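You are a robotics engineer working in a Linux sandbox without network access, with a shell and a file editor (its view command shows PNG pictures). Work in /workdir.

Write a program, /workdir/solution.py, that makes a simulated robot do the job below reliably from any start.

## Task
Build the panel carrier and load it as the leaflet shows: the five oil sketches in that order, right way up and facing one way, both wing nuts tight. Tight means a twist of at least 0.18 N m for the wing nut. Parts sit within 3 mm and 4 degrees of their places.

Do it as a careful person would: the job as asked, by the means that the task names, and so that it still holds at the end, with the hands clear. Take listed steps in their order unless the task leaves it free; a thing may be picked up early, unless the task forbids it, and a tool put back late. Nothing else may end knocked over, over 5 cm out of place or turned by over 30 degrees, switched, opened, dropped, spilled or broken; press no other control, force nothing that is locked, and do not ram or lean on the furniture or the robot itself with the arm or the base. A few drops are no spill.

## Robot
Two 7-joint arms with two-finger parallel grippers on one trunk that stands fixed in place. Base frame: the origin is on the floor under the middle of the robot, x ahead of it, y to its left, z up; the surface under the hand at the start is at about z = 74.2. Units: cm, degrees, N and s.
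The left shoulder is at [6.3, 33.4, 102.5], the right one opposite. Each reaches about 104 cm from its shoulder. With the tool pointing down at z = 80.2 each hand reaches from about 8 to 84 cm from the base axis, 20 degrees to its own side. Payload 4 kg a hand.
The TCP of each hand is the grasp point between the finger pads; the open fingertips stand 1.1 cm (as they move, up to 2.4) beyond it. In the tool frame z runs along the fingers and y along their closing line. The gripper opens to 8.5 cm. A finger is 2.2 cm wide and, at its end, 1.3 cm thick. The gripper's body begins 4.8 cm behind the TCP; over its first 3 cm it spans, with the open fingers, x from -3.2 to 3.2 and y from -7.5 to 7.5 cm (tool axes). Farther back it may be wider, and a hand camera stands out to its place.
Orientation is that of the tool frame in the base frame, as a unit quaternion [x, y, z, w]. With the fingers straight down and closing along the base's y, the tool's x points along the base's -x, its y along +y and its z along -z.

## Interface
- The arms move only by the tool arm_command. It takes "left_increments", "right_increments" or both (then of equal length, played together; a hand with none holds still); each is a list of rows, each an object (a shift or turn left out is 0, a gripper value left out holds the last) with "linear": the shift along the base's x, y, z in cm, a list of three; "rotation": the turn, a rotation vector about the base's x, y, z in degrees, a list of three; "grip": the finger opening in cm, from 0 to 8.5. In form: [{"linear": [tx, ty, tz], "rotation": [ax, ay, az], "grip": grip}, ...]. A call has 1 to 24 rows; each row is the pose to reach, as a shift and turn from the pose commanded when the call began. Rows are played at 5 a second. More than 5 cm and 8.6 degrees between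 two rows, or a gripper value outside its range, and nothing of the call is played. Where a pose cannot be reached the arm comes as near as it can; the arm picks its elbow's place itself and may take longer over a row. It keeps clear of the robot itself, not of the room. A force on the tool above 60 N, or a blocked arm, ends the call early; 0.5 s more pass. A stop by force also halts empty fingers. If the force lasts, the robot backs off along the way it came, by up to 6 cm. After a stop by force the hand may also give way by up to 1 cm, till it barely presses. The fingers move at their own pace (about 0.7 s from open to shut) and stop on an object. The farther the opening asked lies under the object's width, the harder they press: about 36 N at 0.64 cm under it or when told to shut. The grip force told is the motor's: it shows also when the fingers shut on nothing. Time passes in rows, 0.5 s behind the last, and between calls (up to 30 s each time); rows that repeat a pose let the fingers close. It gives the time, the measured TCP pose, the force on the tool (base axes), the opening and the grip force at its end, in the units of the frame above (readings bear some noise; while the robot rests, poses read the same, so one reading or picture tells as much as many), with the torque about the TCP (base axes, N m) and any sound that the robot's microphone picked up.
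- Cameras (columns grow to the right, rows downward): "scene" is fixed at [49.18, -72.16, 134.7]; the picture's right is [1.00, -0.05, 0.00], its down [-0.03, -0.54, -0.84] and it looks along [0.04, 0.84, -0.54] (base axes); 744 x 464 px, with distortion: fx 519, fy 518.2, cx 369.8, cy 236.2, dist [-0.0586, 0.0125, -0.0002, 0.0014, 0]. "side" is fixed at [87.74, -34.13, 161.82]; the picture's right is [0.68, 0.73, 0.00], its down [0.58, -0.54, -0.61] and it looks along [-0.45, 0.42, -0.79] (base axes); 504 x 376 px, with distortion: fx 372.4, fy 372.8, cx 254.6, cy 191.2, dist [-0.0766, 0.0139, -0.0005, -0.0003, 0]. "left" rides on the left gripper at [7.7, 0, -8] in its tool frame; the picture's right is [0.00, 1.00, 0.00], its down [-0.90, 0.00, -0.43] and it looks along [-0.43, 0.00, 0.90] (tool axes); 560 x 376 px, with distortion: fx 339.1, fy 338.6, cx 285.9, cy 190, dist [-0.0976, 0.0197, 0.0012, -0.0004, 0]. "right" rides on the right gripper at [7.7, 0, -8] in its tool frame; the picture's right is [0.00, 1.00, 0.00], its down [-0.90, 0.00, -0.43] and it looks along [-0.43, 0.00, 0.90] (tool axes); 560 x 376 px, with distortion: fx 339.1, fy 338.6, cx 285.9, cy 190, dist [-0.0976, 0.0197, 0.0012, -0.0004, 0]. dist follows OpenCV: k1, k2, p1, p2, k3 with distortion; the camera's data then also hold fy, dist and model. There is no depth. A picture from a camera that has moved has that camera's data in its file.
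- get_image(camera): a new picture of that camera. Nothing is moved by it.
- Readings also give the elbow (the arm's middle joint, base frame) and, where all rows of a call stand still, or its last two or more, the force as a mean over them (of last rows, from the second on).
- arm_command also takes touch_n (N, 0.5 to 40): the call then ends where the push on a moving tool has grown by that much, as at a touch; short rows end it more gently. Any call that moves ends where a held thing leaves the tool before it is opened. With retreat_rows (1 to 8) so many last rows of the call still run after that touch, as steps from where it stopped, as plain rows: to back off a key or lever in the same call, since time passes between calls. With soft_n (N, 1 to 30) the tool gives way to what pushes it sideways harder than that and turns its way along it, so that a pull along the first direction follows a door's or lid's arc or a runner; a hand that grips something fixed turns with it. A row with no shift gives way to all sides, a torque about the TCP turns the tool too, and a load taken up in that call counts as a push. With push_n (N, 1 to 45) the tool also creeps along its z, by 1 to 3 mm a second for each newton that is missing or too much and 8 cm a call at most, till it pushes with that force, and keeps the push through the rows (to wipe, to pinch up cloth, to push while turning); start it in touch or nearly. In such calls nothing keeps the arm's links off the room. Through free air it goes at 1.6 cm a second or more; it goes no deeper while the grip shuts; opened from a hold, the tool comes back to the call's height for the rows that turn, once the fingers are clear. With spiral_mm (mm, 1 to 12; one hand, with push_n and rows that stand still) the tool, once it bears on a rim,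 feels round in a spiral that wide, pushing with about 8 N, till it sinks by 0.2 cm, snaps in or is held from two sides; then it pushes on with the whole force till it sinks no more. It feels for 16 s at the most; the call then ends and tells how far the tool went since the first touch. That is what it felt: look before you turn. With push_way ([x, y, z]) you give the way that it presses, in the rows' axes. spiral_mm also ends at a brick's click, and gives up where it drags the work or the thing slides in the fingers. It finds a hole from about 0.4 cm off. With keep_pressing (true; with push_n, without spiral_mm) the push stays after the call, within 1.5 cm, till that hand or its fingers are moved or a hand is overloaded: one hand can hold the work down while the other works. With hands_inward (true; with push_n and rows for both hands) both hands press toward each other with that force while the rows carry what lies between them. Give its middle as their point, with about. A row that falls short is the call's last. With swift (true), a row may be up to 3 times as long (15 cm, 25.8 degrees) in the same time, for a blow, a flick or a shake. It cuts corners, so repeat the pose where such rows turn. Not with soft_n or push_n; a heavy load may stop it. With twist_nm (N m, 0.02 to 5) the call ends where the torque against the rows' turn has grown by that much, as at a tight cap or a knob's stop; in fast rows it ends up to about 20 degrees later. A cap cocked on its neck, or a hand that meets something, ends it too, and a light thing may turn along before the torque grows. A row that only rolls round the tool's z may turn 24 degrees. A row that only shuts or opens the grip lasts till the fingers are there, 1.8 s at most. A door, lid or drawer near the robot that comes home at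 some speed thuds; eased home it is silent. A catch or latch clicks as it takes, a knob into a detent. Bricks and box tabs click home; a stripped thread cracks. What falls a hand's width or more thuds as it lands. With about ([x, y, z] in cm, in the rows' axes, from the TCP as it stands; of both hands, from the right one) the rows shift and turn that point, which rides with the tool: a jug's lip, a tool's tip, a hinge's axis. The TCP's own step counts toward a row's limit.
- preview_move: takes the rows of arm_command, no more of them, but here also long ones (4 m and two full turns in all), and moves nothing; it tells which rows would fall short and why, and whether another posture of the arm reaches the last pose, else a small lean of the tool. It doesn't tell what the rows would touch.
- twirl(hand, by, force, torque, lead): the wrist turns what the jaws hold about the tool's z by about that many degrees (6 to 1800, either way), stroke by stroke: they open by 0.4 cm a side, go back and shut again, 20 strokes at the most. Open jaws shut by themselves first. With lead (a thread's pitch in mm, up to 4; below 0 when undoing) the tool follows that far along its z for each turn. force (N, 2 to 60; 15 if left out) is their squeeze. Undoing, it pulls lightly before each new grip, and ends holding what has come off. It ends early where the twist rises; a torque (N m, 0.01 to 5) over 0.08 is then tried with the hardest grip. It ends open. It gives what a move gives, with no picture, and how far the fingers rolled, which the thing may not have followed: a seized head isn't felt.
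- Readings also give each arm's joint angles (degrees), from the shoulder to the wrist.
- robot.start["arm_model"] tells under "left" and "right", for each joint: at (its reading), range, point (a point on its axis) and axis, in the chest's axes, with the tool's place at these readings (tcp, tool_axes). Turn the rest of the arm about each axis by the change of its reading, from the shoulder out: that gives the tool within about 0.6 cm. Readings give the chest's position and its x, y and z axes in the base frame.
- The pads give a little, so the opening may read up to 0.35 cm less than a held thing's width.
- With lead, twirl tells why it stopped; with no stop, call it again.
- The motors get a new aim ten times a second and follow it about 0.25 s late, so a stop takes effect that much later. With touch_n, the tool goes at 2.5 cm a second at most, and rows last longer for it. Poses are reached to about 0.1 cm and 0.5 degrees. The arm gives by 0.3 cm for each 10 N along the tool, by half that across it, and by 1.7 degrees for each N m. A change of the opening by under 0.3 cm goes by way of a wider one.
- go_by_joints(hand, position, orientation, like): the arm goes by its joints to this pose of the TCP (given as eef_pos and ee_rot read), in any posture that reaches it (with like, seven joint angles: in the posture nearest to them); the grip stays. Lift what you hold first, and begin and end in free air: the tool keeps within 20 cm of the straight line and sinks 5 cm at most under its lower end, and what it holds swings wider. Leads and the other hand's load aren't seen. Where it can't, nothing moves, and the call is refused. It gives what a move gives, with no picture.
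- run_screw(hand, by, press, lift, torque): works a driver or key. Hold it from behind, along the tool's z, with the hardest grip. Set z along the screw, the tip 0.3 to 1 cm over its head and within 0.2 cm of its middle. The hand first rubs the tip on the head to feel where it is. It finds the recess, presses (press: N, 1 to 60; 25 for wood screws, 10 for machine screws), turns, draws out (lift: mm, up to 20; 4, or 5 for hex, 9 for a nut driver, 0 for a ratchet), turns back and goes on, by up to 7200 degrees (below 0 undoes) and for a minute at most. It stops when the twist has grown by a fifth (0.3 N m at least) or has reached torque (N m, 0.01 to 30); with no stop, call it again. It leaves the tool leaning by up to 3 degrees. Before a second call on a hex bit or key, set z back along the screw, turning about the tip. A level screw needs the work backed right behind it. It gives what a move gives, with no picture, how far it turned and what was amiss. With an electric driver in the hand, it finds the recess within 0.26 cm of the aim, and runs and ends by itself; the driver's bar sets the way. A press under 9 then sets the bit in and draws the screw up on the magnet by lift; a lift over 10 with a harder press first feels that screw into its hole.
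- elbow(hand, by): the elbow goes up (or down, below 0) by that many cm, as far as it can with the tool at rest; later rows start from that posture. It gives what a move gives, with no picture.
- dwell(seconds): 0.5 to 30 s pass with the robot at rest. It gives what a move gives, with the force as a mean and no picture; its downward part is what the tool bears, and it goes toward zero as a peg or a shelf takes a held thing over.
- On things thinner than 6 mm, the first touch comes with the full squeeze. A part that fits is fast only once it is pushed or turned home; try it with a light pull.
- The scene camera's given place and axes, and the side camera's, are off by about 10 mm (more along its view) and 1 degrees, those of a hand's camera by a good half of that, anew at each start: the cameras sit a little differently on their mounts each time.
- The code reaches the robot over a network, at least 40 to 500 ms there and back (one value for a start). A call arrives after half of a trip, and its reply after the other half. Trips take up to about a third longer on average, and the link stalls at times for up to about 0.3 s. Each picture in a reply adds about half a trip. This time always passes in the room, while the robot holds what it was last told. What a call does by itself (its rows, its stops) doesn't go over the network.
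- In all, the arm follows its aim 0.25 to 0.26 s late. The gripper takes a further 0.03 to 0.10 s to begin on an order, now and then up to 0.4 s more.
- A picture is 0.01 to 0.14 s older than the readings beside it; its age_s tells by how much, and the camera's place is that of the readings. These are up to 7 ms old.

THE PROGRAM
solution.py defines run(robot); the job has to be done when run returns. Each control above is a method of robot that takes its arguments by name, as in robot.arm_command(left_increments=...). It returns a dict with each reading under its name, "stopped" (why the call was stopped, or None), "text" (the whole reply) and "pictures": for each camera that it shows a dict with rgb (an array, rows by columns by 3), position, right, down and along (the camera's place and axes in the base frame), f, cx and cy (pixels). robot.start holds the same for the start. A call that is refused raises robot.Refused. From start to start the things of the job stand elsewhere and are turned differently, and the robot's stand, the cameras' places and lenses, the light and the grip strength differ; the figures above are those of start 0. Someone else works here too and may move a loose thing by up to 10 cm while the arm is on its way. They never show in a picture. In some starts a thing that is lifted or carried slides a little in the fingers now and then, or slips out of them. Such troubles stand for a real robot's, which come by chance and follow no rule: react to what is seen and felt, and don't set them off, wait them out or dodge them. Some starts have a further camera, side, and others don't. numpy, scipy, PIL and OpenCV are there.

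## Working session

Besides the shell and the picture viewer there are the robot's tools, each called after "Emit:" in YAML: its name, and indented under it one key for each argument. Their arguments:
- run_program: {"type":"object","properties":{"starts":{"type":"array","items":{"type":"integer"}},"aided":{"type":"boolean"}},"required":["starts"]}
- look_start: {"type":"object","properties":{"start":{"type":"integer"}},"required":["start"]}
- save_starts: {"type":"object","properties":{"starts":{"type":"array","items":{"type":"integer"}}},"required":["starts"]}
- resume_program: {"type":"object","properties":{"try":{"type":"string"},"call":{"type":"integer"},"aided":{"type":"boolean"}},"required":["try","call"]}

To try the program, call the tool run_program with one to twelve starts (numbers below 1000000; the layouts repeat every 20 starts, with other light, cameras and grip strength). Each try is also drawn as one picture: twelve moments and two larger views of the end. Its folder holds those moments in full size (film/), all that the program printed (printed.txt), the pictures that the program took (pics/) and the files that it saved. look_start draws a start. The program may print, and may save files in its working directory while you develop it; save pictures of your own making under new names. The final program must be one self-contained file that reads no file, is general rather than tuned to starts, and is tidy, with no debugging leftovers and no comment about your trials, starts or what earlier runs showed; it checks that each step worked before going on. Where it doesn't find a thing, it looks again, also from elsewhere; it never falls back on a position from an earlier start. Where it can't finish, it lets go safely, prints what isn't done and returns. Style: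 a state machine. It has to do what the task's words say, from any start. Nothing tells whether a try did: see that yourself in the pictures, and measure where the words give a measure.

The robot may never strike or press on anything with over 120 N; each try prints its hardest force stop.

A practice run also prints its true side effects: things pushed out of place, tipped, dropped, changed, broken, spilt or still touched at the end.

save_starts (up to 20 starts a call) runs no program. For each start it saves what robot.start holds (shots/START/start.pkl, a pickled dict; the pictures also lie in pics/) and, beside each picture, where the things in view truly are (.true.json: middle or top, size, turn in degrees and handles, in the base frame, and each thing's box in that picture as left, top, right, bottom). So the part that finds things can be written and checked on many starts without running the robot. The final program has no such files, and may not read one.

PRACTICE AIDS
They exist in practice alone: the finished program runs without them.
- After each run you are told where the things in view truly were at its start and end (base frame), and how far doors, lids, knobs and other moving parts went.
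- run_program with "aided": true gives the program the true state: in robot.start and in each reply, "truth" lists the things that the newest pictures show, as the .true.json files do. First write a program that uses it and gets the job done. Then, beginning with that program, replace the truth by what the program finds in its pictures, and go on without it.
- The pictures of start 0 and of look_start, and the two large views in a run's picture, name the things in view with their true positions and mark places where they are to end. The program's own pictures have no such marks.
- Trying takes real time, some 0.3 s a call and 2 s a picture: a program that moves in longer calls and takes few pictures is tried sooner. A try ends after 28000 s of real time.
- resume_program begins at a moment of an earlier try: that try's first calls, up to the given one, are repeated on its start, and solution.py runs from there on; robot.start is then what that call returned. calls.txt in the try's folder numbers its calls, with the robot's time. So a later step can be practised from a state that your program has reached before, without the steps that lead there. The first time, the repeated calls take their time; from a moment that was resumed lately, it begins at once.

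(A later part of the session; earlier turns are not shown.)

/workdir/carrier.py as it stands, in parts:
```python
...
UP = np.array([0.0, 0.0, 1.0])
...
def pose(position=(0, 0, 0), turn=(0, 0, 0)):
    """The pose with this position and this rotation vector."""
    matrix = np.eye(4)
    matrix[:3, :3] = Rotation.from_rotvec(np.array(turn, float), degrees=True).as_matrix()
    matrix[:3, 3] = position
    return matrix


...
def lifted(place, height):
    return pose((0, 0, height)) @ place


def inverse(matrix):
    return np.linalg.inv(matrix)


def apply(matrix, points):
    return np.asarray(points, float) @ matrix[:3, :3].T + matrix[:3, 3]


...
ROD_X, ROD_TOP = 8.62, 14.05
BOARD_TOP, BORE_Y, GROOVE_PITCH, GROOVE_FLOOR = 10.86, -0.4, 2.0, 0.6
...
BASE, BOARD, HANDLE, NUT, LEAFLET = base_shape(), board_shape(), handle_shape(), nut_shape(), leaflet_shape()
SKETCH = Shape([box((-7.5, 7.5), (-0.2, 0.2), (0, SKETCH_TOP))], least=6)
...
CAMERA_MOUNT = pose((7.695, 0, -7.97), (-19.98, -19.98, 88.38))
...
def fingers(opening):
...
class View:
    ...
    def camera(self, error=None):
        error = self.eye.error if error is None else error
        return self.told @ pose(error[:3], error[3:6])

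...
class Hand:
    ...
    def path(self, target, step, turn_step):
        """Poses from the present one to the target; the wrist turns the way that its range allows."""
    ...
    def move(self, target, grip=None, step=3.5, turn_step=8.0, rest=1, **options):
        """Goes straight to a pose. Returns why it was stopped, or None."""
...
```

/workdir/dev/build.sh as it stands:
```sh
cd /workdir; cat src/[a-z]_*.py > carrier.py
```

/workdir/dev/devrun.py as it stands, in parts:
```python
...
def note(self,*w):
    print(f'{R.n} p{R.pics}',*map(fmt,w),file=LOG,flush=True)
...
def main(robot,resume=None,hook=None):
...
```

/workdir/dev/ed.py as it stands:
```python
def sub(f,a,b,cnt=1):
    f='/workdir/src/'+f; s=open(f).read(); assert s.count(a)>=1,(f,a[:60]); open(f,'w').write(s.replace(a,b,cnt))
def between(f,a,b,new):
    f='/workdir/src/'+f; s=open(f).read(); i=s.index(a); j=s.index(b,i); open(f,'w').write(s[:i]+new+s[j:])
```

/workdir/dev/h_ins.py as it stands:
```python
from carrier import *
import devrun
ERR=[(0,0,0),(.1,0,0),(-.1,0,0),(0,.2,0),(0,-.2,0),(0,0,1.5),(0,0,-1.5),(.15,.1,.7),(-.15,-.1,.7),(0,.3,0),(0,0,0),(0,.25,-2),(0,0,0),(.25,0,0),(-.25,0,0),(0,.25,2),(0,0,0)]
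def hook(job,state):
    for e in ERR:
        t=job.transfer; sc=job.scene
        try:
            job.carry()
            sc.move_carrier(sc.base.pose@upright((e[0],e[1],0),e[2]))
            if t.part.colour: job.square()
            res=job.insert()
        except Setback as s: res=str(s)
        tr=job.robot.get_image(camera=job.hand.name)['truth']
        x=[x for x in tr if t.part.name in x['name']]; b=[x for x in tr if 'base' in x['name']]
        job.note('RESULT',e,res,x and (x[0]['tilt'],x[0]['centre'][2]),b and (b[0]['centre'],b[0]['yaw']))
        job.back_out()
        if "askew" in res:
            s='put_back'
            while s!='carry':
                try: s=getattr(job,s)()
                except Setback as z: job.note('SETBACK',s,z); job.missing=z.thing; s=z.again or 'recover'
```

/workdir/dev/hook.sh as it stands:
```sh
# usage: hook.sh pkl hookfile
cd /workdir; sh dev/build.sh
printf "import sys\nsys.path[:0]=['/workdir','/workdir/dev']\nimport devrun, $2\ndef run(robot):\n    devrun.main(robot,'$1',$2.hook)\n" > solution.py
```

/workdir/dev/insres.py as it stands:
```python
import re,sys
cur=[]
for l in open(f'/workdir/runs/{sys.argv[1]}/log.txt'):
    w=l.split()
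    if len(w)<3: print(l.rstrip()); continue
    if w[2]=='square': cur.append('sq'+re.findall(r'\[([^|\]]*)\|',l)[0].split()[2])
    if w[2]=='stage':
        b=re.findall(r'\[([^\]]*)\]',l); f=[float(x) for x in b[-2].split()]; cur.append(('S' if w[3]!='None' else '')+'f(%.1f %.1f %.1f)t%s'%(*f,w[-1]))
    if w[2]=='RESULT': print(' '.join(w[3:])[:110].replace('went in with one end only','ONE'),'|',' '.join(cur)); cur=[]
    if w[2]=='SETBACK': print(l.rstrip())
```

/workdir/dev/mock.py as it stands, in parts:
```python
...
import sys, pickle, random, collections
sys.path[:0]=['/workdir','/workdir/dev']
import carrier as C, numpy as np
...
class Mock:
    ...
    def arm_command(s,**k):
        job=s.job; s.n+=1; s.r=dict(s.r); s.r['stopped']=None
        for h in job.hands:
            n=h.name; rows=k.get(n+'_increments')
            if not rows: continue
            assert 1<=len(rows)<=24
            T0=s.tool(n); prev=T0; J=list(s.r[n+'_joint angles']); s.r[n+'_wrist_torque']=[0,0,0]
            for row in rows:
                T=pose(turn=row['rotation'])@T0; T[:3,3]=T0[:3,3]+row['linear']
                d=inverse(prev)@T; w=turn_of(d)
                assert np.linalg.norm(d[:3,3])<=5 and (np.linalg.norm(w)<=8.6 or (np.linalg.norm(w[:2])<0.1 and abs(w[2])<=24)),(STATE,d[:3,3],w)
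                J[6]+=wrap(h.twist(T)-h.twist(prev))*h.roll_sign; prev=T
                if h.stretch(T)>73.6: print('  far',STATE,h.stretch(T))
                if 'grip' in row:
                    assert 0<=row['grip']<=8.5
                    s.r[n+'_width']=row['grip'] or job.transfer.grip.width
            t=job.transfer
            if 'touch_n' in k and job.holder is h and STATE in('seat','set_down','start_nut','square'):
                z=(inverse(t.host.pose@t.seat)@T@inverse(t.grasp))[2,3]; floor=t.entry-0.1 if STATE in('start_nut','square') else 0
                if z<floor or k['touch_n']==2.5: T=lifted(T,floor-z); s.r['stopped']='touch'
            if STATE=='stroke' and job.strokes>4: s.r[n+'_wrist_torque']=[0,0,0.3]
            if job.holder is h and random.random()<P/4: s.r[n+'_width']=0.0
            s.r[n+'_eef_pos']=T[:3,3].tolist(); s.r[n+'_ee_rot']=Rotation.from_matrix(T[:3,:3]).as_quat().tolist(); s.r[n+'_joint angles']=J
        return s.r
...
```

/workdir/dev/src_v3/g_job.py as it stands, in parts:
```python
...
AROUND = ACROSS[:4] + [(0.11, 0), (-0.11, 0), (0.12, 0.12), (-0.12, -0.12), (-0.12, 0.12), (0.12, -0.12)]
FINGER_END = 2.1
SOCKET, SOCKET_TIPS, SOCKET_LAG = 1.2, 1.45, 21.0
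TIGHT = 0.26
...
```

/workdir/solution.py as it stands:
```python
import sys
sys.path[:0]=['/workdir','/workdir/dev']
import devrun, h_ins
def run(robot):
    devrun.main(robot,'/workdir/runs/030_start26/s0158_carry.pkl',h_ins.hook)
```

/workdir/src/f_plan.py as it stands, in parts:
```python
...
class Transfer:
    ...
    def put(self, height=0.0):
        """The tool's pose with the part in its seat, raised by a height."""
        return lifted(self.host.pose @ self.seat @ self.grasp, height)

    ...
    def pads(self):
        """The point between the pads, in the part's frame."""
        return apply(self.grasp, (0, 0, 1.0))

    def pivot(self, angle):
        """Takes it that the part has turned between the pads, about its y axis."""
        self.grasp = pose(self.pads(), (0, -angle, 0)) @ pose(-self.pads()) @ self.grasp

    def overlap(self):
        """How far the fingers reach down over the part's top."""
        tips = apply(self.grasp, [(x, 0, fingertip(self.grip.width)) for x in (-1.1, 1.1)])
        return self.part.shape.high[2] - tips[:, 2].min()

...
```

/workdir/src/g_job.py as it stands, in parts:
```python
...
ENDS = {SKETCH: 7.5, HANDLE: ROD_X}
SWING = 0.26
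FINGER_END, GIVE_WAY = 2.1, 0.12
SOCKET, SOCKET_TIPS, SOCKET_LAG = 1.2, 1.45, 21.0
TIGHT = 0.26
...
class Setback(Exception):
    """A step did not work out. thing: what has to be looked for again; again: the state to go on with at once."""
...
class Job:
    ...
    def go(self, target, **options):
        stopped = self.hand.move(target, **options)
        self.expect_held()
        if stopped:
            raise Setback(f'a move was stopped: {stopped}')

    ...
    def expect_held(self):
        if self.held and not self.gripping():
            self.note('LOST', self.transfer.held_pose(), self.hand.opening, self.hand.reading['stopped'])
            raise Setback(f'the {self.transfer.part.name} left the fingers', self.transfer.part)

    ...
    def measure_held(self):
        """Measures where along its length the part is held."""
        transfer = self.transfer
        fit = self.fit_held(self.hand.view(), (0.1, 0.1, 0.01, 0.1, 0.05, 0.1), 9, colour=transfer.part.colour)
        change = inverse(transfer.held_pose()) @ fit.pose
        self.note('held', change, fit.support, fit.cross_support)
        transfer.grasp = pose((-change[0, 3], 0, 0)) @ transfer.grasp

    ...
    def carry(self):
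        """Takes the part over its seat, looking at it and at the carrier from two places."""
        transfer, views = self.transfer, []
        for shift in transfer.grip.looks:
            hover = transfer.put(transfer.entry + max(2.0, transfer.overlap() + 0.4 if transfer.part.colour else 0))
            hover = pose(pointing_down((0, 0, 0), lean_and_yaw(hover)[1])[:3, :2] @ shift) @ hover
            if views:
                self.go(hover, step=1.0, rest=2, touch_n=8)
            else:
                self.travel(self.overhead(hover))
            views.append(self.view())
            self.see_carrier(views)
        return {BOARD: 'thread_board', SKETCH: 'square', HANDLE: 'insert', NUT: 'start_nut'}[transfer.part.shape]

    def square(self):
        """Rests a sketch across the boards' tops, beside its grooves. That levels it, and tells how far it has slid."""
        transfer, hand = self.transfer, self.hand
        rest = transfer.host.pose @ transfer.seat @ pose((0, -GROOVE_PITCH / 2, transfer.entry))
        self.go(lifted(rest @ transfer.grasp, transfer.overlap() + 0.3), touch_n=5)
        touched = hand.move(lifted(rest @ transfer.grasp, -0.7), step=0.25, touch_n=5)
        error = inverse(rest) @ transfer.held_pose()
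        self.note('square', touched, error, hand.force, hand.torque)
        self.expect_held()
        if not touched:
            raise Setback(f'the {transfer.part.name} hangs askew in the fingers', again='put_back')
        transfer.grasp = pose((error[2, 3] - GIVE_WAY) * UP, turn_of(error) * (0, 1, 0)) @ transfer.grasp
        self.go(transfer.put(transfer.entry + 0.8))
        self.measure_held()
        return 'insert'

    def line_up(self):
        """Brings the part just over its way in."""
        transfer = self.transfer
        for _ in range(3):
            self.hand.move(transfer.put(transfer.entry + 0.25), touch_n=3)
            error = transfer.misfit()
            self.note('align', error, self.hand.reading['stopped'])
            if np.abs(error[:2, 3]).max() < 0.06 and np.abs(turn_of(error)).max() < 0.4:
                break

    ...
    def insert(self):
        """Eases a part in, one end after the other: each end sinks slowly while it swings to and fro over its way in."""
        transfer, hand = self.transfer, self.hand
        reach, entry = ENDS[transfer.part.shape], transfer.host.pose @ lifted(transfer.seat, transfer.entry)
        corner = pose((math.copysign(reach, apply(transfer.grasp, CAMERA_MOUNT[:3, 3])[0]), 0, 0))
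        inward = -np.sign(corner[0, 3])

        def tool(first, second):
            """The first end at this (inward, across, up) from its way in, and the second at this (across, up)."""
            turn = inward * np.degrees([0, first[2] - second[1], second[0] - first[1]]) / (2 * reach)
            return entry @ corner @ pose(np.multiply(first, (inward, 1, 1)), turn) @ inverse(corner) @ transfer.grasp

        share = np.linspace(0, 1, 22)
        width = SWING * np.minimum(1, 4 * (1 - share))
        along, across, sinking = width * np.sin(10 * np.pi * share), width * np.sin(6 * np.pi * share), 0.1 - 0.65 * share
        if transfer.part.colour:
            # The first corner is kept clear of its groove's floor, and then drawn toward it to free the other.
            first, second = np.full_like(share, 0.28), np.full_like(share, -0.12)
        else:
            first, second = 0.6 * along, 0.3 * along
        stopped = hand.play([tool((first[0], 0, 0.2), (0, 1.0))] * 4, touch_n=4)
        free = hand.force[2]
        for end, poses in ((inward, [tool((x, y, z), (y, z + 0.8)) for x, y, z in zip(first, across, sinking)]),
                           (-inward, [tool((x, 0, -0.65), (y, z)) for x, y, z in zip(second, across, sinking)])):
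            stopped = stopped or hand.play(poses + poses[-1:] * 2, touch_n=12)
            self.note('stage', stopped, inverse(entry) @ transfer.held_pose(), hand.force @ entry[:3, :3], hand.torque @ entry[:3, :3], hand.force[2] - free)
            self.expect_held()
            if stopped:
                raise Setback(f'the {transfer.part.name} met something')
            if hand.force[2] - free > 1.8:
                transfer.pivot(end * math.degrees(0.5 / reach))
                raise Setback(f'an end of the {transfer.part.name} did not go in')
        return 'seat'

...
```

```bash
cd /workdir/dev; cat > /tmp/e1.py <<'EOF'
import sys; sys.path.insert(0,'/workdir/dev')
from ed import *
G='g_job.py'
between(G,"    def square(self):","    def line_up(self):",'''    def gauge(self):
        """Touches the boards' tops with a sketch's lower corners, to learn how it has slid and turned in the fingers."""
        transfer, hand = self.transfer, self.hand
        top = transfer.host.pose @ transfer.seat @ pose((0, -GROOVE_PITCH / 2, transfer.entry))
        reach, leading, touches = ENDS[SKETCH], transfer.leading_end(), []

        def heights(values):
            grasp = transfer.slid(*values)
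            return [apply(inverse(top) @ tool @ inverse(grasp), corner)[2] for tool, corner in touches]

        drop, doubt = 0.0, transfer.overlap() + 0.8
        for end, step in ((leading, 0.2), (-leading, 0.12)):
            corner = np.array([end * reach, 0, 0])
            tool = top @ pose((end * (ROD_X + BORE_Y), 0, drop), (0, end * 8, 0)) @ pose(-corner) @ transfer.grasp
            self.go(lifted(tool, doubt), touch_n=4)
            touched = hand.move(lifted(tool, -1.9), step=step, touch_n=1.5)
            self.expect_held()
            if not touched:
                raise Setback(f'the {transfer.part.name} hangs askew in the fingers', again='put_back')
            touches.append((hand.tool, corner))
            drop, doubt = heights((0, 0))[0], 1.9
            self.go(lifted(hand.tool, 2), rest=0)
        self.note('gauge', np.array(heights((0, 0))), least_squares(heights, (0, 0)).x)
        transfer.grasp = transfer.slid(*least_squares(heights, (0, 0)).x)
        self.go(transfer.put(transfer.entry + 1.0))
        self.measure_held()
        return 'insert'

''')
sub(G,"SKETCH: 'square'","SKETCH: 'gauge'")
sub(G,"FINGER_END, GIVE_WAY = 2.1, 0.12\n","FINGER_END = 2.1\n")
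sub(G,"""        corner = pose((math.copysign(reach, apply(transfer.grasp, CAMERA_MOUNT[:3, 3])[0]), 0, 0))
        inward = -np.sign(corner[0, 3])
""","""        inward = -transfer.leading_end()
        corner = pose((-inward * reach, 0, 0))
""")
sub(G,"transfer.pivot(end * math.degrees(0.5 / reach))","transfer.grasp = transfer.slid(0, end * math.degrees(0.5 / reach))")
sub(G,"(y, z + 0.8))","(y, z + 1.0))")
sub(G,"(0, 1.0))] * 4","(0, 1.2))] * 4")
between('f_plan.py',"    def pivot(self, angle):","    def overlap(self):",'''    def slid(self, drop, angle):
        """The grasp after the part has slid down by a length and turned between the pads, about its y axis."""
        return pose(self.pads() + drop * UP, (0, -angle, 0)) @ pose(-self.pads()) @ self.grasp

    def leading_end(self):
        """The end of the part (1 or -1 along its x) that lies under the camera."""
        return np.sign(apply(self.grasp, CAMERA_MOUNT[:3, 3])[0])

''')
EOF
python /tmp/e1.py; sed -i "s/square/gauge/g" devrun.py mock.py h_ins.py; sed -i "s/if w\[2\]=='square'.*/if w[2]=='gauge': cur.append('g'+l.split('gauge')[1].strip())\n    if w[2]=='held': cur.append('h'+w[3][1:])/" insres.py
python - <<'EOF'
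s=open('/workdir/dev/mock.py').read()
s=s.replace("if z<floor or k['touch_n']==2.5:","if STATE=='gauge': z-=1.05\n                if (z<floor and not(STATE=='gauge' and k['touch_n']>2)) or k['touch_n']==2.5:")
open('/workdir/dev/mock.py','w').write(s)
EOF
sh hook.sh /workdir/runs/030_start26/s0158_carry.pkl h_ins; timeout 300 python -u mock.py 0.0 5 | cut -c1-300 | tail -3
```

```text
The carrier is built and loaded, and both nuts are tight.
5 325 {'survey': 1, 'choose': 11, 'pick': 10, 'lift': 10, 'carry': 10, 'thread_board': 2, 'seat': 8, 'release': 8, 'check': 8, 'gauge': 5, 'insert': 6, 'start_nut': 2, 'straddle': 4, 'stroke': 12, 'finish': 1}
```

Emit:
resume_program:
  try: "030_start26"
  call: 158
  aided: true

```text
start 26: the program ran to its end; ended at 959 s after 331 calls; force stops 0; side effects: sketch blue is still touched; picture: runs/033_start26/film.png
truly, at the start (base frame, cm): carrier base middle [32.6, -14.5, 81.3], turned -96.0 degrees; grooved end board middle [33.8, 11.5, 79.6], turned 92.0 degrees; grooved end board middle [38.2, 22.1, 79.6], turned -84.0 degrees; purple oil sketch middle [34.9, -39.5, 79.8], turned -70.0 degrees; blue oil sketch middle [45.5, -35.8, 79.8], turned -70.0 degrees; green oil sketch middle [29.7, -41.4, 79.8], turned -70.0 degrees; yellow oil sketch middle [50.7, -33.9, 79.8], turned -70.0 degrees; red oil sketch middle [40.2, -37.6, 79.8], turned -70.0 degrees; carrying handle middle [60.3, 4.1, 76.7], turned -96.0 degrees; wing nut middle [48.3, -10.2, 75.3], turned 124.0 degrees; wing nut middle [53.3, -20.0, 75.3], turned -76.0 degrees; slotted drying stand middle [40.2, -37.6, 75.4], turned -70.0 degrees; leaflet middle [76.0, -7.2, 87.5], turned -92.0 degrees
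truly, at the end (base frame, cm): carrier base middle [32.4, -14.3, 81.3], turned -97.0 degrees; grooved end board middle [33.4, -6.2, 81.0], turned 82.0 degrees; grooved end board middle [31.3, -22.4, 81.0], turned -97.0 degrees; purple oil sketch middle [28.4, -13.8, 81.0], turned 83.0 degrees; blue oil sketch middle [30.3, -13.9, 97.5], turned 83.0 degrees; green oil sketch middle [29.7, -41.4, 79.8], turned -70.0 degrees; yellow oil sketch middle [50.7, -33.9, 79.8], turned -70.0 degrees; red oil sketch middle [40.2, -37.6, 79.8], turned -70.0 degrees; carrying handle middle [60.3, 4.1, 76.7], turned -96.0 degrees; wing nut middle [48.3, -10.2, 75.3], turned 124.0 degrees; wing nut middle [53.3, -20.0, 75.3], turned -76.0 degrees; slotted drying stand middle [40.2, -37.6, 75.4], turned -70.0 degrees
```

```bash
cd /workdir; python dev/insres.py 033_start26 | sed -E 's/\(\[32[^|]*//; s/an end of the blue did not go in/END/'
```

```text
(0 0 0) seat (0 90.70) | g[1.53 2.02] [ 1.8  -2.29] h0.31 f(0.1 0.5 -0.5)t-0.01 f(-0.2 0.0 -0.7)t-0.12
(0.10 0 0) seat (1 90.70) | g[ 0.08 -0.05] [0.02 0.61] h0.10 f(0.2 -0.0 -0.2)t0.19 f(-0.7 0.1 -0.5)t-0.07
(-0.10 0 0) seat (0 90.80) | g[0.12 0.  ] [0.05 0.56] h-0.00 f(-0.1 -0.1 -0.4)t0.00 f(-0.0 0.2 -0.6)t-0.18
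(0 0.20 0) seat (0 90.80) | g[-0.11  0.02] [-0.04 -0.6 ] h0.01 f(0.1 -0.3 -0.5)t-0.01 f(-0.4 0.3 -0.4)t0.08
(0 -0.20 0) seat (1 90.80) | g[0.07 0.04] [0.06 0.16] h-0.01 f(0.3 0.3 -0.3)t-0.02 f(-0.4 0.8 -0.4)t-0.03
(0 0 1.50) END (1 91.60) | g[ 0.01 -0.03] [-0.01  0.21] h0.01 f(-1.5 0.1 3.7)t4.10
(0 0 -1.50) END (4 90.90) | g[ 0.05 -0.12] [-0.04  0.84] h-0.07 f(0.1 0.4 -0.1)t-0.01 f(2.2 -0.1 4.6)t4.73
(0.15 0.10 0.70) seat (1 90.90) | g[-0.01 -0.08] [-0.05  0.33] h0.10 f(-0.1 0.2 -0.4)t0.21 f(-0.8 -0.1 -0.1)t0.58
(-0.15 -0.10 0.70) seat (1 90.90) | g[ 0.05 -0.01] [0.02 0.29] h0.01 f(0.3 0.4 -0.5)t-0.15 f(-0.0 0.8 -0.3)t0.02
(0 0.30 0) seat (1 90.70) | g[-0.   -0.03] [-0.02  0.13] h0.01 f(-0.5 -0.7 -0.7)t-0.61 f(-0.4 -0.8 -0.9)t-0.81
(0 0 0) seat (1 90.80) | g[0.06 0.01] [0.03 0.22] h0.00 f(0.0 -0.2 -0.2)t0.50 f(0.3 0.1 -0.2)t0.51
(0 0.25 -2) END (4 91.00) | g[-0.03  0.01] [-0.01 -0.19] h-0.01 f(0.1 -0.0 -0.5)t0.10 f(1.4 0.7 3.6)t4.20
(0 0 0) seat (0 90.80) | g[-0.06  0.02] [-0.02 -0.42] h0.10 f(0.2 0.1 -0.3)t0.30 f(0.5 0.3 -0.3)t0.38
(0.25 0 0) seat (2 90.80) | g[-0.1 -0. ] [-0.04 -0.44] h0.00 f(-0.1 0.3 -0.2)t-0.15 f(0.1 -0.2 -0.2)t-0.12
(-0.25 0 0) seat (0 90.80) | g[ 0.21 -0.07] [0.06 1.31] h0.00 f(-0.5 0.1 -0.3)t0.43 f(-0.2 0.9 -0.6)t0.20
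(0 0.25 2) END (1 91.50) | g[-0.09  0.06] [-0.01 -0.73] h-0.00 f(-0.8 0.4 2.7)t2.99
(0 0 0) seat (1 90.80) | g[ 0.04 -0.19] [-0.09  1.07] h-0.10 f(-0.1 0.1 -0.3)t-0.06 f(-0.1 -0.0 -0.6)t-0.37
```

```bash
cd /workdir/dev; ls ../runs/030_start26/*.pkl | xargs -n1 basename | awk -F'[s_]' '$2>335 && $2<362' | tr '\n' ' '; sed -i 's/^ERR=.*/ERR=[(0,0,0),(.1,0,0),(-.1,0,0),(0,.12,0),(0,-.12,0),(0,0,.8),(0,0,-.8),(.1,.1,0),(-.1,-.1,0),(.1,-.1,0),(-.1,.1,0),(0,0,0),(.18,0,0),(-.18,0,0),(0,.2,0),(0,0,0)]/' h_ins.py
```

```text
s0345_lift.pkl s0346_carry.pkl s0351_insert.pkl s0357_seat.pkl s0358_release.pkl s0360_check.pkl s0361_choose.pkl s0361_pick.pkl 
```

```bash
cd /workdir/dev; sh hook.sh /workdir/runs/030_start26/s0346_carry.pkl h_ins
```

```text
(no output)
```

Emit:
resume_program:
  try: "030_start26"
  call: 346
  aided: true

```text
start 26: the program ran to its end; ended at 948 s after 138 calls; force stops 0; side effects: sketch blue on the floor; picture: runs/034_start26/film.png
truly, at the start (base frame, cm): carrier base middle [32.6, -14.5, 81.3], turned -96.0 degrees; grooved end board middle [33.8, 11.5, 79.6], turned 92.0 degrees; grooved end board middle [38.2, 22.1, 79.6], turned -84.0 degrees; purple oil sketch middle [34.9, -39.5, 79.8], turned -70.0 degrees; blue oil sketch middle [45.5, -35.8, 79.8], turned -70.0 degrees; green oil sketch middle [29.7, -41.4, 79.8], turned -70.0 degrees; yellow oil sketch middle [50.7, -33.9, 79.8], turned -70.0 degrees; red oil sketch middle [40.2, -37.6, 79.8], turned -70.0 degrees; carrying handle middle [60.3, 4.1, 76.7], turned -96.0 degrees; wing nut middle [48.3, -10.2, 75.3], turned 124.0 degrees; wing nut middle [53.3, -20.0, 75.3], turned -76.0 degrees; slotted drying stand middle [40.2, -37.6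, 75.4], turned -70.0 degrees; leaflet middle [76.0, -7.2, 87.5], turned -92.0 degrees
truly, at the end (base frame, cm): carrier base middle [32.2, -14.4, 81.3], turned -96.0 degrees; grooved end board middle [33.1, -6.3, 81.0], turned 83.0 degrees; grooved end board middle [31.4, -22.6, 81.0], turned -96.0 degrees; purple oil sketch middle [28.3, -14.0, 81.0], turned 84.0 degrees; blue oil sketch middle [49.0, -29.1, 0.4], turned -118.0 degrees; green oil sketch middle [29.7, -41.4, 79.8], turned -70.0 degrees; yellow oil sketch middle [50.7, -33.9, 79.8], turned -70.0 degrees; red oil sketch middle [40.2, -37.6, 79.8], turned -70.0 degrees; carrying handle middle [60.3, 4.1, 76.7], turned -96.0 degrees; wing nut middle [48.3, -10.2, 75.3], turned 124.0 degrees; wing nut middle [53.3, -20.0, 75.3], turned -76.0 degrees; slotted drying stand middle [40.2, -37.6, 75.4], turned -70.0 degrees; leaflet middle [76.0, -7.2, 87.5], turned -92.0 degrees
```

```bash
cd /workdir; python dev/insres.py 034_start26 | sed -E 's/\(\[32[^|]*//; s/an end of the handle did not go in/END/'; grep slide runs/034_start26/log.txt | cut -d' ' -f4- | sed -n '2~2p' | head -16
```

```text
(0 0 0) the handle left the fingers (0 76.70) | 
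(0.10 0 0) seat (0 76.70) | f(0.1 0.1 0.1)t0.11 f(-0.2 0.1 0.1)t0.15
(-0.10 0 0) seat (0 76.70) | f(-0.0 0.2 0.2)t0.32 f(-0.3 0.2 -0.2)t-0.05
(0 0.12 0) seat (0 76.70) | f(-0.3 0.1 0.1)t0.28 f(0.2 -0.2 0.2)t0.36
(0 -0.12 0) seat (0 76.70) | f(0.2 0.1 0.1)t0.20 f(-0.0 -0.0 0.2)t0.28
(0 0 0.80) seat (0 76.70) | f(0.2 -0.2 -0.0)t0.21 f(0.1 -0.1 -0.2)t0.05
(0 0 -0.80) seat (0 76.70) | f(-0.1 -0.3 0.6)t0.58 f(-0.1 0.2 -0.1)t-0.11
(0.10 0.10 0) seat (0 76.70) | f(-0.2 -0.3 0.0)t0.09 f(0.2 0.0 0.1)t0.17
(-0.10 -0.10 0) seat (0 76.70) | f(0.0 -0.2 0.1)t0.46 f(0.1 0.1 -0.0)t0.35
(0.10 -0.10 0) seat (0 76.70) | f(0.2 -0.1 0.1)t0.21 f(0.1 0.3 -0.1)t0.04
(-0.10 0.10 0) seat (0 76.70) | f(-0.2 -0.0 0.0)t0.01 f(-0.0 0.2 -0.1)t-0.10
(0 0 0) seat (0 76.70) | f(0.2 0.1 -0.5)t-0.59 f(0.2 -0.2 -0.2)t-0.29
(0.18 0 0) seat (0 76.70) | f(0.1 -0.3 0.0)t0.13 f(0.1 0.1 -0.1)t0.03
(-0.18 0 0) seat (0 76.70) | f(-0.1 0.3 -0.1)t-0.18 f(0.2 0.1 -0.0)t-0.08
(0 0.20 0) seat (0 76.70) | f(-0.2 0.1 -0.0)t-0.05 f(0.1 -0.0 -0.1)t-0.12
(0 0 0) seat (0 76.70) | f(0.4 -0.2 0.1)t-0.10 f(0.1 -0.1 0.3)t0.12
```

```bash
cd /workdir/dev; cat >> h_ins.py <<'EOF'
_hook=hook
def step(job,s):
    try: return getattr(job,s)()
    except Setback as z:
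        job.note('SETBACK',s,z); job.missing=z.thing; return z.again or 'recover'
def hook(job,state):
    job.scene.order=()
    job.choose_front=lambda:None
    s=state
    while not(s=='carry' and job.transfer.part.shape is HANDLE): s=step(job,s)
    _hook(job,s)
EOF
sed -i 's/    job.choose_front=lambda:None/    Job.choose_front=lambda s:None/' h_ins.py
cat > hook0.sh <<'EOF'
# usage: hook0.sh hookfile   (from the start)
cd /workdir; sh dev/build.sh
printf "import sys\nsys.path[:0]=['/workdir','/workdir/dev']\nimport devrun, $1\ndef run(robot):\n    devrun.main(robot,None,$1.hook)\n" > solution.py
EOF
sh hook0.sh h_ins
```

```text
(no output)
```

Emit:
run_program:
  starts: [10,12]
  aided: true

```text
start 10: the program ran to its end; ended at 612 s after 262 calls; force stops 0; side effects: carrier handle is still touched; picture: runs/035_start10/film.png
truly, at the start (base frame, cm): carrier base middle [48.2, -17.0, 81.3], turned -42.0 degrees; grooved end board middle [44.2, 0.4, 79.6], turned 116.0 degrees; grooved end board middle [46.5, 14.5, 79.6], turned -82.0 degrees; purple oil sketch middle [46.6, -41.1, 79.8], turned -93.0 degrees; blue oil sketch middle [57.8, -41.6, 79.8], turned -93.0 degrees; green oil sketch middle [41.0, -40.8, 79.8], turned -93.0 degrees; yellow oil sketch middle [63.4, -41.8, 79.8], turned -93.0 degrees; red oil sketch middle [52.2, -41.3, 79.8], turned -93.0 degrees; carrying handle middle [62.2, 23.4, 76.7], turned -75.0 degrees; wing nut middle [59.7, 0.4, 75.3], turned -39.0 degrees; wing nut middle [63.6, -22.2, 75.3], turned 131.0 degrees; slotted drying stand middle [52.2, -41.3, 75.4], turned -93.0 degrees; leaflet middle [81.0, -1.9, 87.5], turned -83.0 degrees
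truly, at the end (base frame, cm): carrier base middle [47.9, -16.5, 81.3], turned -43.0 degrees; grooved end board middle [41.9, -10.9, 81.0], turned 137.0 degrees; grooved end board middle [53.8, -22.2, 81.0], turned -44.0 degrees; purple oil sketch middle [46.6, -41.1, 79.8], turned -93.0 degrees; blue oil sketch middle [57.8, -41.6, 79.8], turned -93.0 degrees; green oil sketch middle [41.0, -40.8, 79.8], turned -93.0 degrees; yellow oil sketch middle [63.4, -41.8, 79.8], turned -93.0 degrees; red oil sketch middle [52.2, -41.3, 79.8], turned -93.0 degrees; carrying handle middle [47.9, -16.5, 94.9], turned -43.0 degrees; wing nut middle [59.7, 0.4, 75.3], turned -39.0 degrees; wing nut middle [63.6, -22.2, 75.3], turned 131.0 degrees; slotted drying stand middle [52.2, -41.3, 75.4], turned -93.0 degrees; leaflet middle [81.0, -1.9, 87.5], turned -83.0 degrees

start 12: the program ran to its end; ended at 561 s after 268 calls; force stops 0; side effects: carrier handle is still touched; picture: runs/035_start12/film.png
truly, at the start (base frame, cm): carrier base middle [32.1, -5.1, 81.3], turned -178.0 degrees; grooved end board middle [29.9, 10.7, 79.6], turned 66.0 degrees; grooved end board middle [27.1, 25.9, 79.6], turned -62.0 degrees; purple oil sketch middle [39.2, -36.5, 79.8], turned -74.0 degrees; blue oil sketch middle [50.0, -33.5, 79.8], turned -74.0 degrees; green oil sketch middle [33.8, -38.0, 79.8], turned -74.0 degrees; yellow oil sketch middle [55.4, -32.0, 79.8], turned -74.0 degrees; red oil sketch middle [44.6, -35.0, 79.8], turned -74.0 degrees; carrying handle middle [42.7, 15.4, 76.7], turned -92.0 degrees; wing nut middle [49.7, 4.7, 75.3], turned 134.0 degrees; wing nut middle [34.3, -18.5, 75.3], turned 82.0 degrees; leaflet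 middle [67.9, 13.9, 87.5], turned -99.0 degrees; slotted drying stand middle [44.6, -35.0, 75.4], turned -74.0 degrees
truly, at the end (base frame, cm): carrier base middle [32.0, -5.4, 81.3], turned -177.0 degrees; grooved end board middle [23.8, -5.9, 81.0], turned -177.0 degrees; grooved end board middle [40.2, -5.0, 81.0], turned 3.0 degrees; purple oil sketch middle [39.2, -36.5, 79.8], turned -74.0 degrees; blue oil sketch middle [50.0, -33.5, 79.8], turned -74.0 degrees; green oil sketch middle [33.8, -38.0, 79.8], turned -74.0 degrees; yellow oil sketch middle [55.4, -32.0, 79.8], turned -74.0 degrees; red oil sketch middle [44.6, -35.0, 79.8], turned -74.0 degrees; carrying handle middle [32.0, -5.3, 95.8], turned -178.0 degrees; wing nut middle [49.7, 4.7, 75.3], turned 134.0 degrees; wing nut middle [34.3, -18.5, 75.3], turned 82.0 degrees; slotted drying stand middle [44.6, -35.0, 75.4], turned -74.0 degrees; leaflet middle [67.9, 13.9, 87.5], turned -99.0 degrees
```

```bash
cd /workdir; for s in 10 12; do python dev/insres.py 035_start$s | sed -E 's/\(\[[0-9][^|]*//; s/an end of the handle did not go in/END/'; done; grep slide runs/035_start10/log.txt | cut -d' ' -f4- | sed -n '6~4p' | head -8
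```

```text
(0 0 0) seat (0 90.30) | h0.02 h-0.02 h-0.03 f(-0.0 -0.2 -0.7)t0.00 f(-0.0 0.9 -0.6)t0.16
(0.10 0 0) seat (0 90.20) | f(0.2 0.7 -0.8)t-0.13 f(0.4 0.8 -0.9)t-0.20
(-0.10 0 0) seat (1 90.30) | f(-2.2 -0.6 -1.6)t-0.87 f(-3.1 -0.1 -0.5)t0.19
(0 0.12 0) seat (1 90.30) | f(-0.2 0.2 -0.7)t-0.03 f(-0.2 2.3 -0.6)t0.14
(0 -0.12 0) seat (0 90.30) | f(-1.4 -0.1 -0.8)t-0.36 f(-1.0 -0.2 -0.9)t-0.49
(0 0 0.80) seat (0 90.20) | f(-0.4 0.5 -0.7)t-0.07 f(-0.2 0.0 -0.7)t-0.01
(0 0 -0.80) seat (0 90.20) | f(0.2 -0.1 -0.6)t0.26 f(0.2 -0.2 -0.5)t0.33
(0.10 0.10 0) seat (1 90.20) | f(0.2 0.7 -0.8)t-0.22 f(0.4 0.0 -0.8)t-0.12
(-0.10 -0.10 0) seat (1 90.30) | f(-2.0 -0.7 -1.0)t-0.16 f(-0.2 -0.0 -0.9)t-0.11
(0.10 -0.10 0) seat (0 90.20) | f(0.7 -0.2 -0.2)t0.17 f(0.9 0.0 -0.8)t-0.37
(-0.10 0.10 0) seat (1 90.30) | f(-0.3 0.5 -0.4)t0.41 f(-3.0 0.9 -0.4)t0.37
(0 0 0) seat (0 90.30) | f(0.1 0.6 -0.6)t0.34 f(-0.2 0.1 -0.4)t0.58
(0.18 0 0) seat (1 90.10) | f(2.8 0.4 0.2)t0.91 f(0.5 -0.4 -1.1)t-0.39
(-0.18 0 0) seat (1 90.20) | f(-0.8 0.0 -1.3)t-0.62 f(-2.8 0.1 -0.8)t-0.11
(0 0.20 0) seat (2 90.20) | f(0.3 0.8 -0.3)t0.46 f(0.1 2.8 -0.3)t0.43
(0 0 0) seat (1 90.20) | f(-0.1 0.1 -1.0)t-0.17 f(-0.1 0.3 -1.0)t-0.18
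88 p28 SETBACK pick the handle is not where it was
(0 0 0) seat (1 90.10) | h-0.02 h-0.01 h0.02 f(-0.3 0.3 -0.6)t0.39 f(0.0 0.1 -0.7)t0.31
(0.10 0 0) seat (2 90.10) | f(-0.6 -0.1 -0.7)t0.12 f(-0.3 -0.0 -0.8)t0.02
(-0.10 0 0) seat (0 90.20) | f(2.1 -0.7 -0.6)t0.49 f(0.1 -0.6 -0.4)t0.61
(0 0.12 0) END (2 91.00) | f(-3.1 -0.7 3.6)t4.19
(0 -0.12 0) seat (2 90.70) | f(1.9 -0.4 -1.1)t-0.34 f(1.8 0.2 -0.8)t0.01
(0 0 0.80) seat (2 90.60) | f(-0.1 0.0 -0.9)t-0.12 f(-0.0 -0.1 -0.3)t0.46
(0 0 -0.80) seat (2 90.50) | f(-0.0 -0.2 -0.8)t0.00 f(-0.2 -0.6 -0.3)t0.46
(0.10 0.10 0) seat (2 90.60) | f(-0.4 -0.8 -0.9)t-0.09 f(0.1 -0.2 -0.2)t0.56
(-0.10 -0.10 0) seat (1 90.60) | f(0.2 0.7 0.7)t1.37 f(2.0 0.5 -1.4)t-0.72
(0.10 -0.10 0) seat (0 90.50) | f(0.1 -0.1 -0.9)t0.15 f(-0.5 -0.0 -0.9)t0.12
(-0.10 0.10 0) END (3 91.20) | f(1.4 -0.6 1.3)t2.05
(0 0 0) seat (3 90.90) | f(-0.1 -0.0 -0.5)t0.21 f(0.5 0.0 -0.2)t0.48
(0.18 0 0) END (5 91.50) | f(0.2 -0.3 1.7)t2.41
(-0.18 0 0) seat (2 91.00) | f(1.1 -0.2 0.4)t1.09 f(0.6 0.0 -0.6)t0.09
(0 0.20 0) seat (2 91.10) | f(-0.2 -0.2 -0.7)t-0.13 f(0.2 -0.1 -0.7)t-0.17
(0 0 0) seat (1 91.30) | f(0.5 -0.1 -0.8)t-0.03 f(-0.2 -0.1 -0.6)t0.17
[0.01 0.00 -0.01 | -0.0 -0.0 -0.0] 0.71 0.75
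[-0.00 0.00 0.02 | -0.0 0.0 0.0] 0.48 0.30
[0.00 0.02 0.02 | 0.2 0.0 0.0] 0.46 0.30
[-0.00 0.00 0.02 | -0.0 0.0 -0.0] 0.51 0.35
[0.00 0.00 0.02 | 0.0 0.0 -0.0] 0.47 0.30
[-0.00 0.01 0.04 | 0.1 -0.0 -0.0] 0.45 0.29
[0.00 0.01 0.14 | 0.2 0.0 -0.0] 0.50 0.29
[0.00 0.03 0.13 | 0.3 -0.0 -0.0] 0.48 0.27
```

```bash
cd /workdir; grep -E "slide|RESULT" runs/035_start12/log.txt | cut -d' ' -f2- | sed -n '5,40p' | cut -c1-75
```

```text
p36 slide [-0.00 -0.06 -0.01 | -0.4 0.0 -0.0] 0.57 0.45
p37 slide [-0.00 0.02 -0.00 | 0.5 0.0 -0.0] 0.48 0.30
p38 RESULT (0 0 0) seat (1 90.10) ([32.1, -5.2, 81.3] -177.00)
p39 slide [-0.01 -0.06 0.01 | -0.7 0.0 -0.0] 0.56 0.47
p40 slide [-0.01 0.01 0.03 | 0.3 0.0 0.0] 0.46 0.31
p41 RESULT (0.10 0 0) seat (2 90.10) ([32.1, -5.2, 81.3] -177.00)
p42 slide [-0.01 -0.16 -0.01 | -2.3 0.0 -0.0] 0.58 0.47
p43 slide [0.00 0.02 -0.02 | 0.4 0.0 0.0] 0.51 0.37
p44 RESULT (-0.10 0 0) seat (0 90.20) ([32.1, -5.2, 81.3] -177.00)
p45 slide [0.01 0.01 0.12 | 0.3 0.0 -0.0] 0.56 0.46
p46 slide [0.00 0.00 0.11 | 0.0 0.0 0.0] 0.52 0.34
p47 RESULT (0 0.12 0) an end of the handle did not go in (2 91.00) ([32.1, 
p48 slide [0.00 -0.06 -0.36 | -0.8 0.0 -0.0] 0.54 0.38
p49 slide [0.01 0.02 -0.04 | 0.3 -0.0 -0.0] 0.47 0.35
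p50 RESULT (0 -0.12 0) seat (2 90.70) ([32.1, -5.3, 81.3] -177.00)
p51 slide [0.00 -0.04 0.06 | -0.5 0.0 -0.0] 0.57 0.46
p52 slide [0.01 0.01 0.06 | 0.1 -0.0 0.0] 0.45 0.36
p53 RESULT (0 0 0.80) seat (2 90.60) ([32.1, -5.3, 81.3] -177.00)
p54 slide [0.00 -0.05 0.05 | -0.6 0.0 -0.0] 0.50 0.35
p55 slide [0.00 -0.01 0.06 | -0.2 0.0 0.0] 0.48 0.39
p56 RESULT (0 0 -0.80) seat (2 90.50) ([32.1, -5.3, 81.3] -177.00)
p57 slide [-0.02 0.05 -0.11 | 0.7 0.0 0.0] 0.53 0.39
p58 slide [-0.00 -0.00 -0.08 | -0.1 0.0 0.0] 0.45 0.31
p59 RESULT (0.10 0.10 0) seat (2 90.60) ([32.1, -5.3, 81.3] -177.00)
p60 slide [0.00 -0.11 0.07 | -1.4 0.0 -0.0] 0.55 0.45
p61 slide [0.01 0.02 0.03 | 0.3 -0.0 -0.0] 0.51 0.33
p62 RESULT (-0.10 -0.10 0) seat (1 90.60) ([32.0, -5.4, 81.3] -177.00)
p63 slide [0.01 0.04 0.30 | 0.5 -0.0 -0.0] 0.47 0.39
p64 slide [0.01 -0.00 0.25 | -0.1 -0.0 0.0] 0.42 0.35
p65 RESULT (0.10 -0.10 0) seat (0 90.50) ([32.0, -5.4, 81.3] -177.00)
p66 slide [-0.00 -0.02 0.19 | -0.3 0.0 -0.0] 0.54 0.44
p67 slide [0.00 0.00 0.20 | 0.1 0.0 0.0] 0.44 0.28
p68 RESULT (-0.10 0.10 0) an end of the handle did not go in (3 91.20) ([32
p69 slide [-0.03 -0.08 -0.35 | -1.0 0.0 -0.0] 0.47 0.21
p70 slide [-0.02 0.03 -0.02 | 0.5 0.0 -0.0] 0.46 0.29
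p71 RESULT (0 0 0) seat (3 90.90) ([32.0, -5.4, 81.3] -177.00)
```

```bash
cd /workdir; wc -l src/*.py; ls dev; ls runs | tail -20; cat dev/build.sh dev/final.sh dev/usedev.sh dev/hook0.sh
```

```text
  163 src/a_geometry.py
   87 src/b_parts.py
  393 src/c_vision.py
  157 src/d_hand.py
  186 src/e_scene.py
  179 src/f_plan.py
  602 src/g_job.py
 1767 total
__pycache__
build.sh
cal0.py
cal1.py
col.py
col2.py
cue1.py
dbg.py
devrun.py
dims.py
dims1.py
ed.py
f_job_old.py
face1.py
face2.py
final.sh
find1.py
find2.py
find3.py
find4.py
find5.py
h_ins.py
h_push.py
heldtruth.py
hook.sh
hook0.sh
ins.py
insres.py
leaf1.py
log.sh
lost.py
lv.py
m.py
meas0.py
mock.py
mont.py
pickfit.py
plan1.py
reach.py
slide1.py
slide2.py
slide3.py
slide4.py
slide5.py
src_v1
src_v2
src_v3
src_v4
survey_solution.py
sv0.pkl
sv1.pkl
sv10.pkl
sv11.pkl
sv12.pkl
sv14.pkl
sv15.pkl
sv16.pkl
sv17.pkl
sv19.pkl
sv2.pkl
sv3.pkl
sv4.pkl
sv6.pkl
sv8.pkl
t1.py
t2.py
t3.py
t4.py
t5.py
t6.py
tight.py
tr.py
truth.py
usedev.sh
yerr.py
yerr2.py
z1.py
028_start26
028_start27
028_start5
028_start6
028_start7
028_start8
029_start23
029_start27
030_start20
030_start22
030_start23
030_start24
030_start25
030_start26
031_start26
032_start26
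033_start26
034_start26
035_start10
035_start12
cd /workdir; cat src/[a-z]_*.py > carrier.py
cd /workdir; cat src/[a-z]_*.py | grep -v 'self\.note(' > solution.py; python -m py_compile solution.py && wc -l solution.py
cd /workdir; sh dev/build.sh; printf "import sys\nsys.path.insert(0,'/workdir/dev')\nimport devrun\ndef run(robot):\n    devrun.main(robot)\n" > solution.py
# usage: hook0.sh hookfile   (from the start)
cd /workdir; sh dev/build.sh
printf "import sys\nsys.path[:0]=['/workdir','/workdir/dev']\nimport devrun, $1\ndef run(robot):\n    devrun.main(robot,None,$1.hook)\n" > solution.py
```

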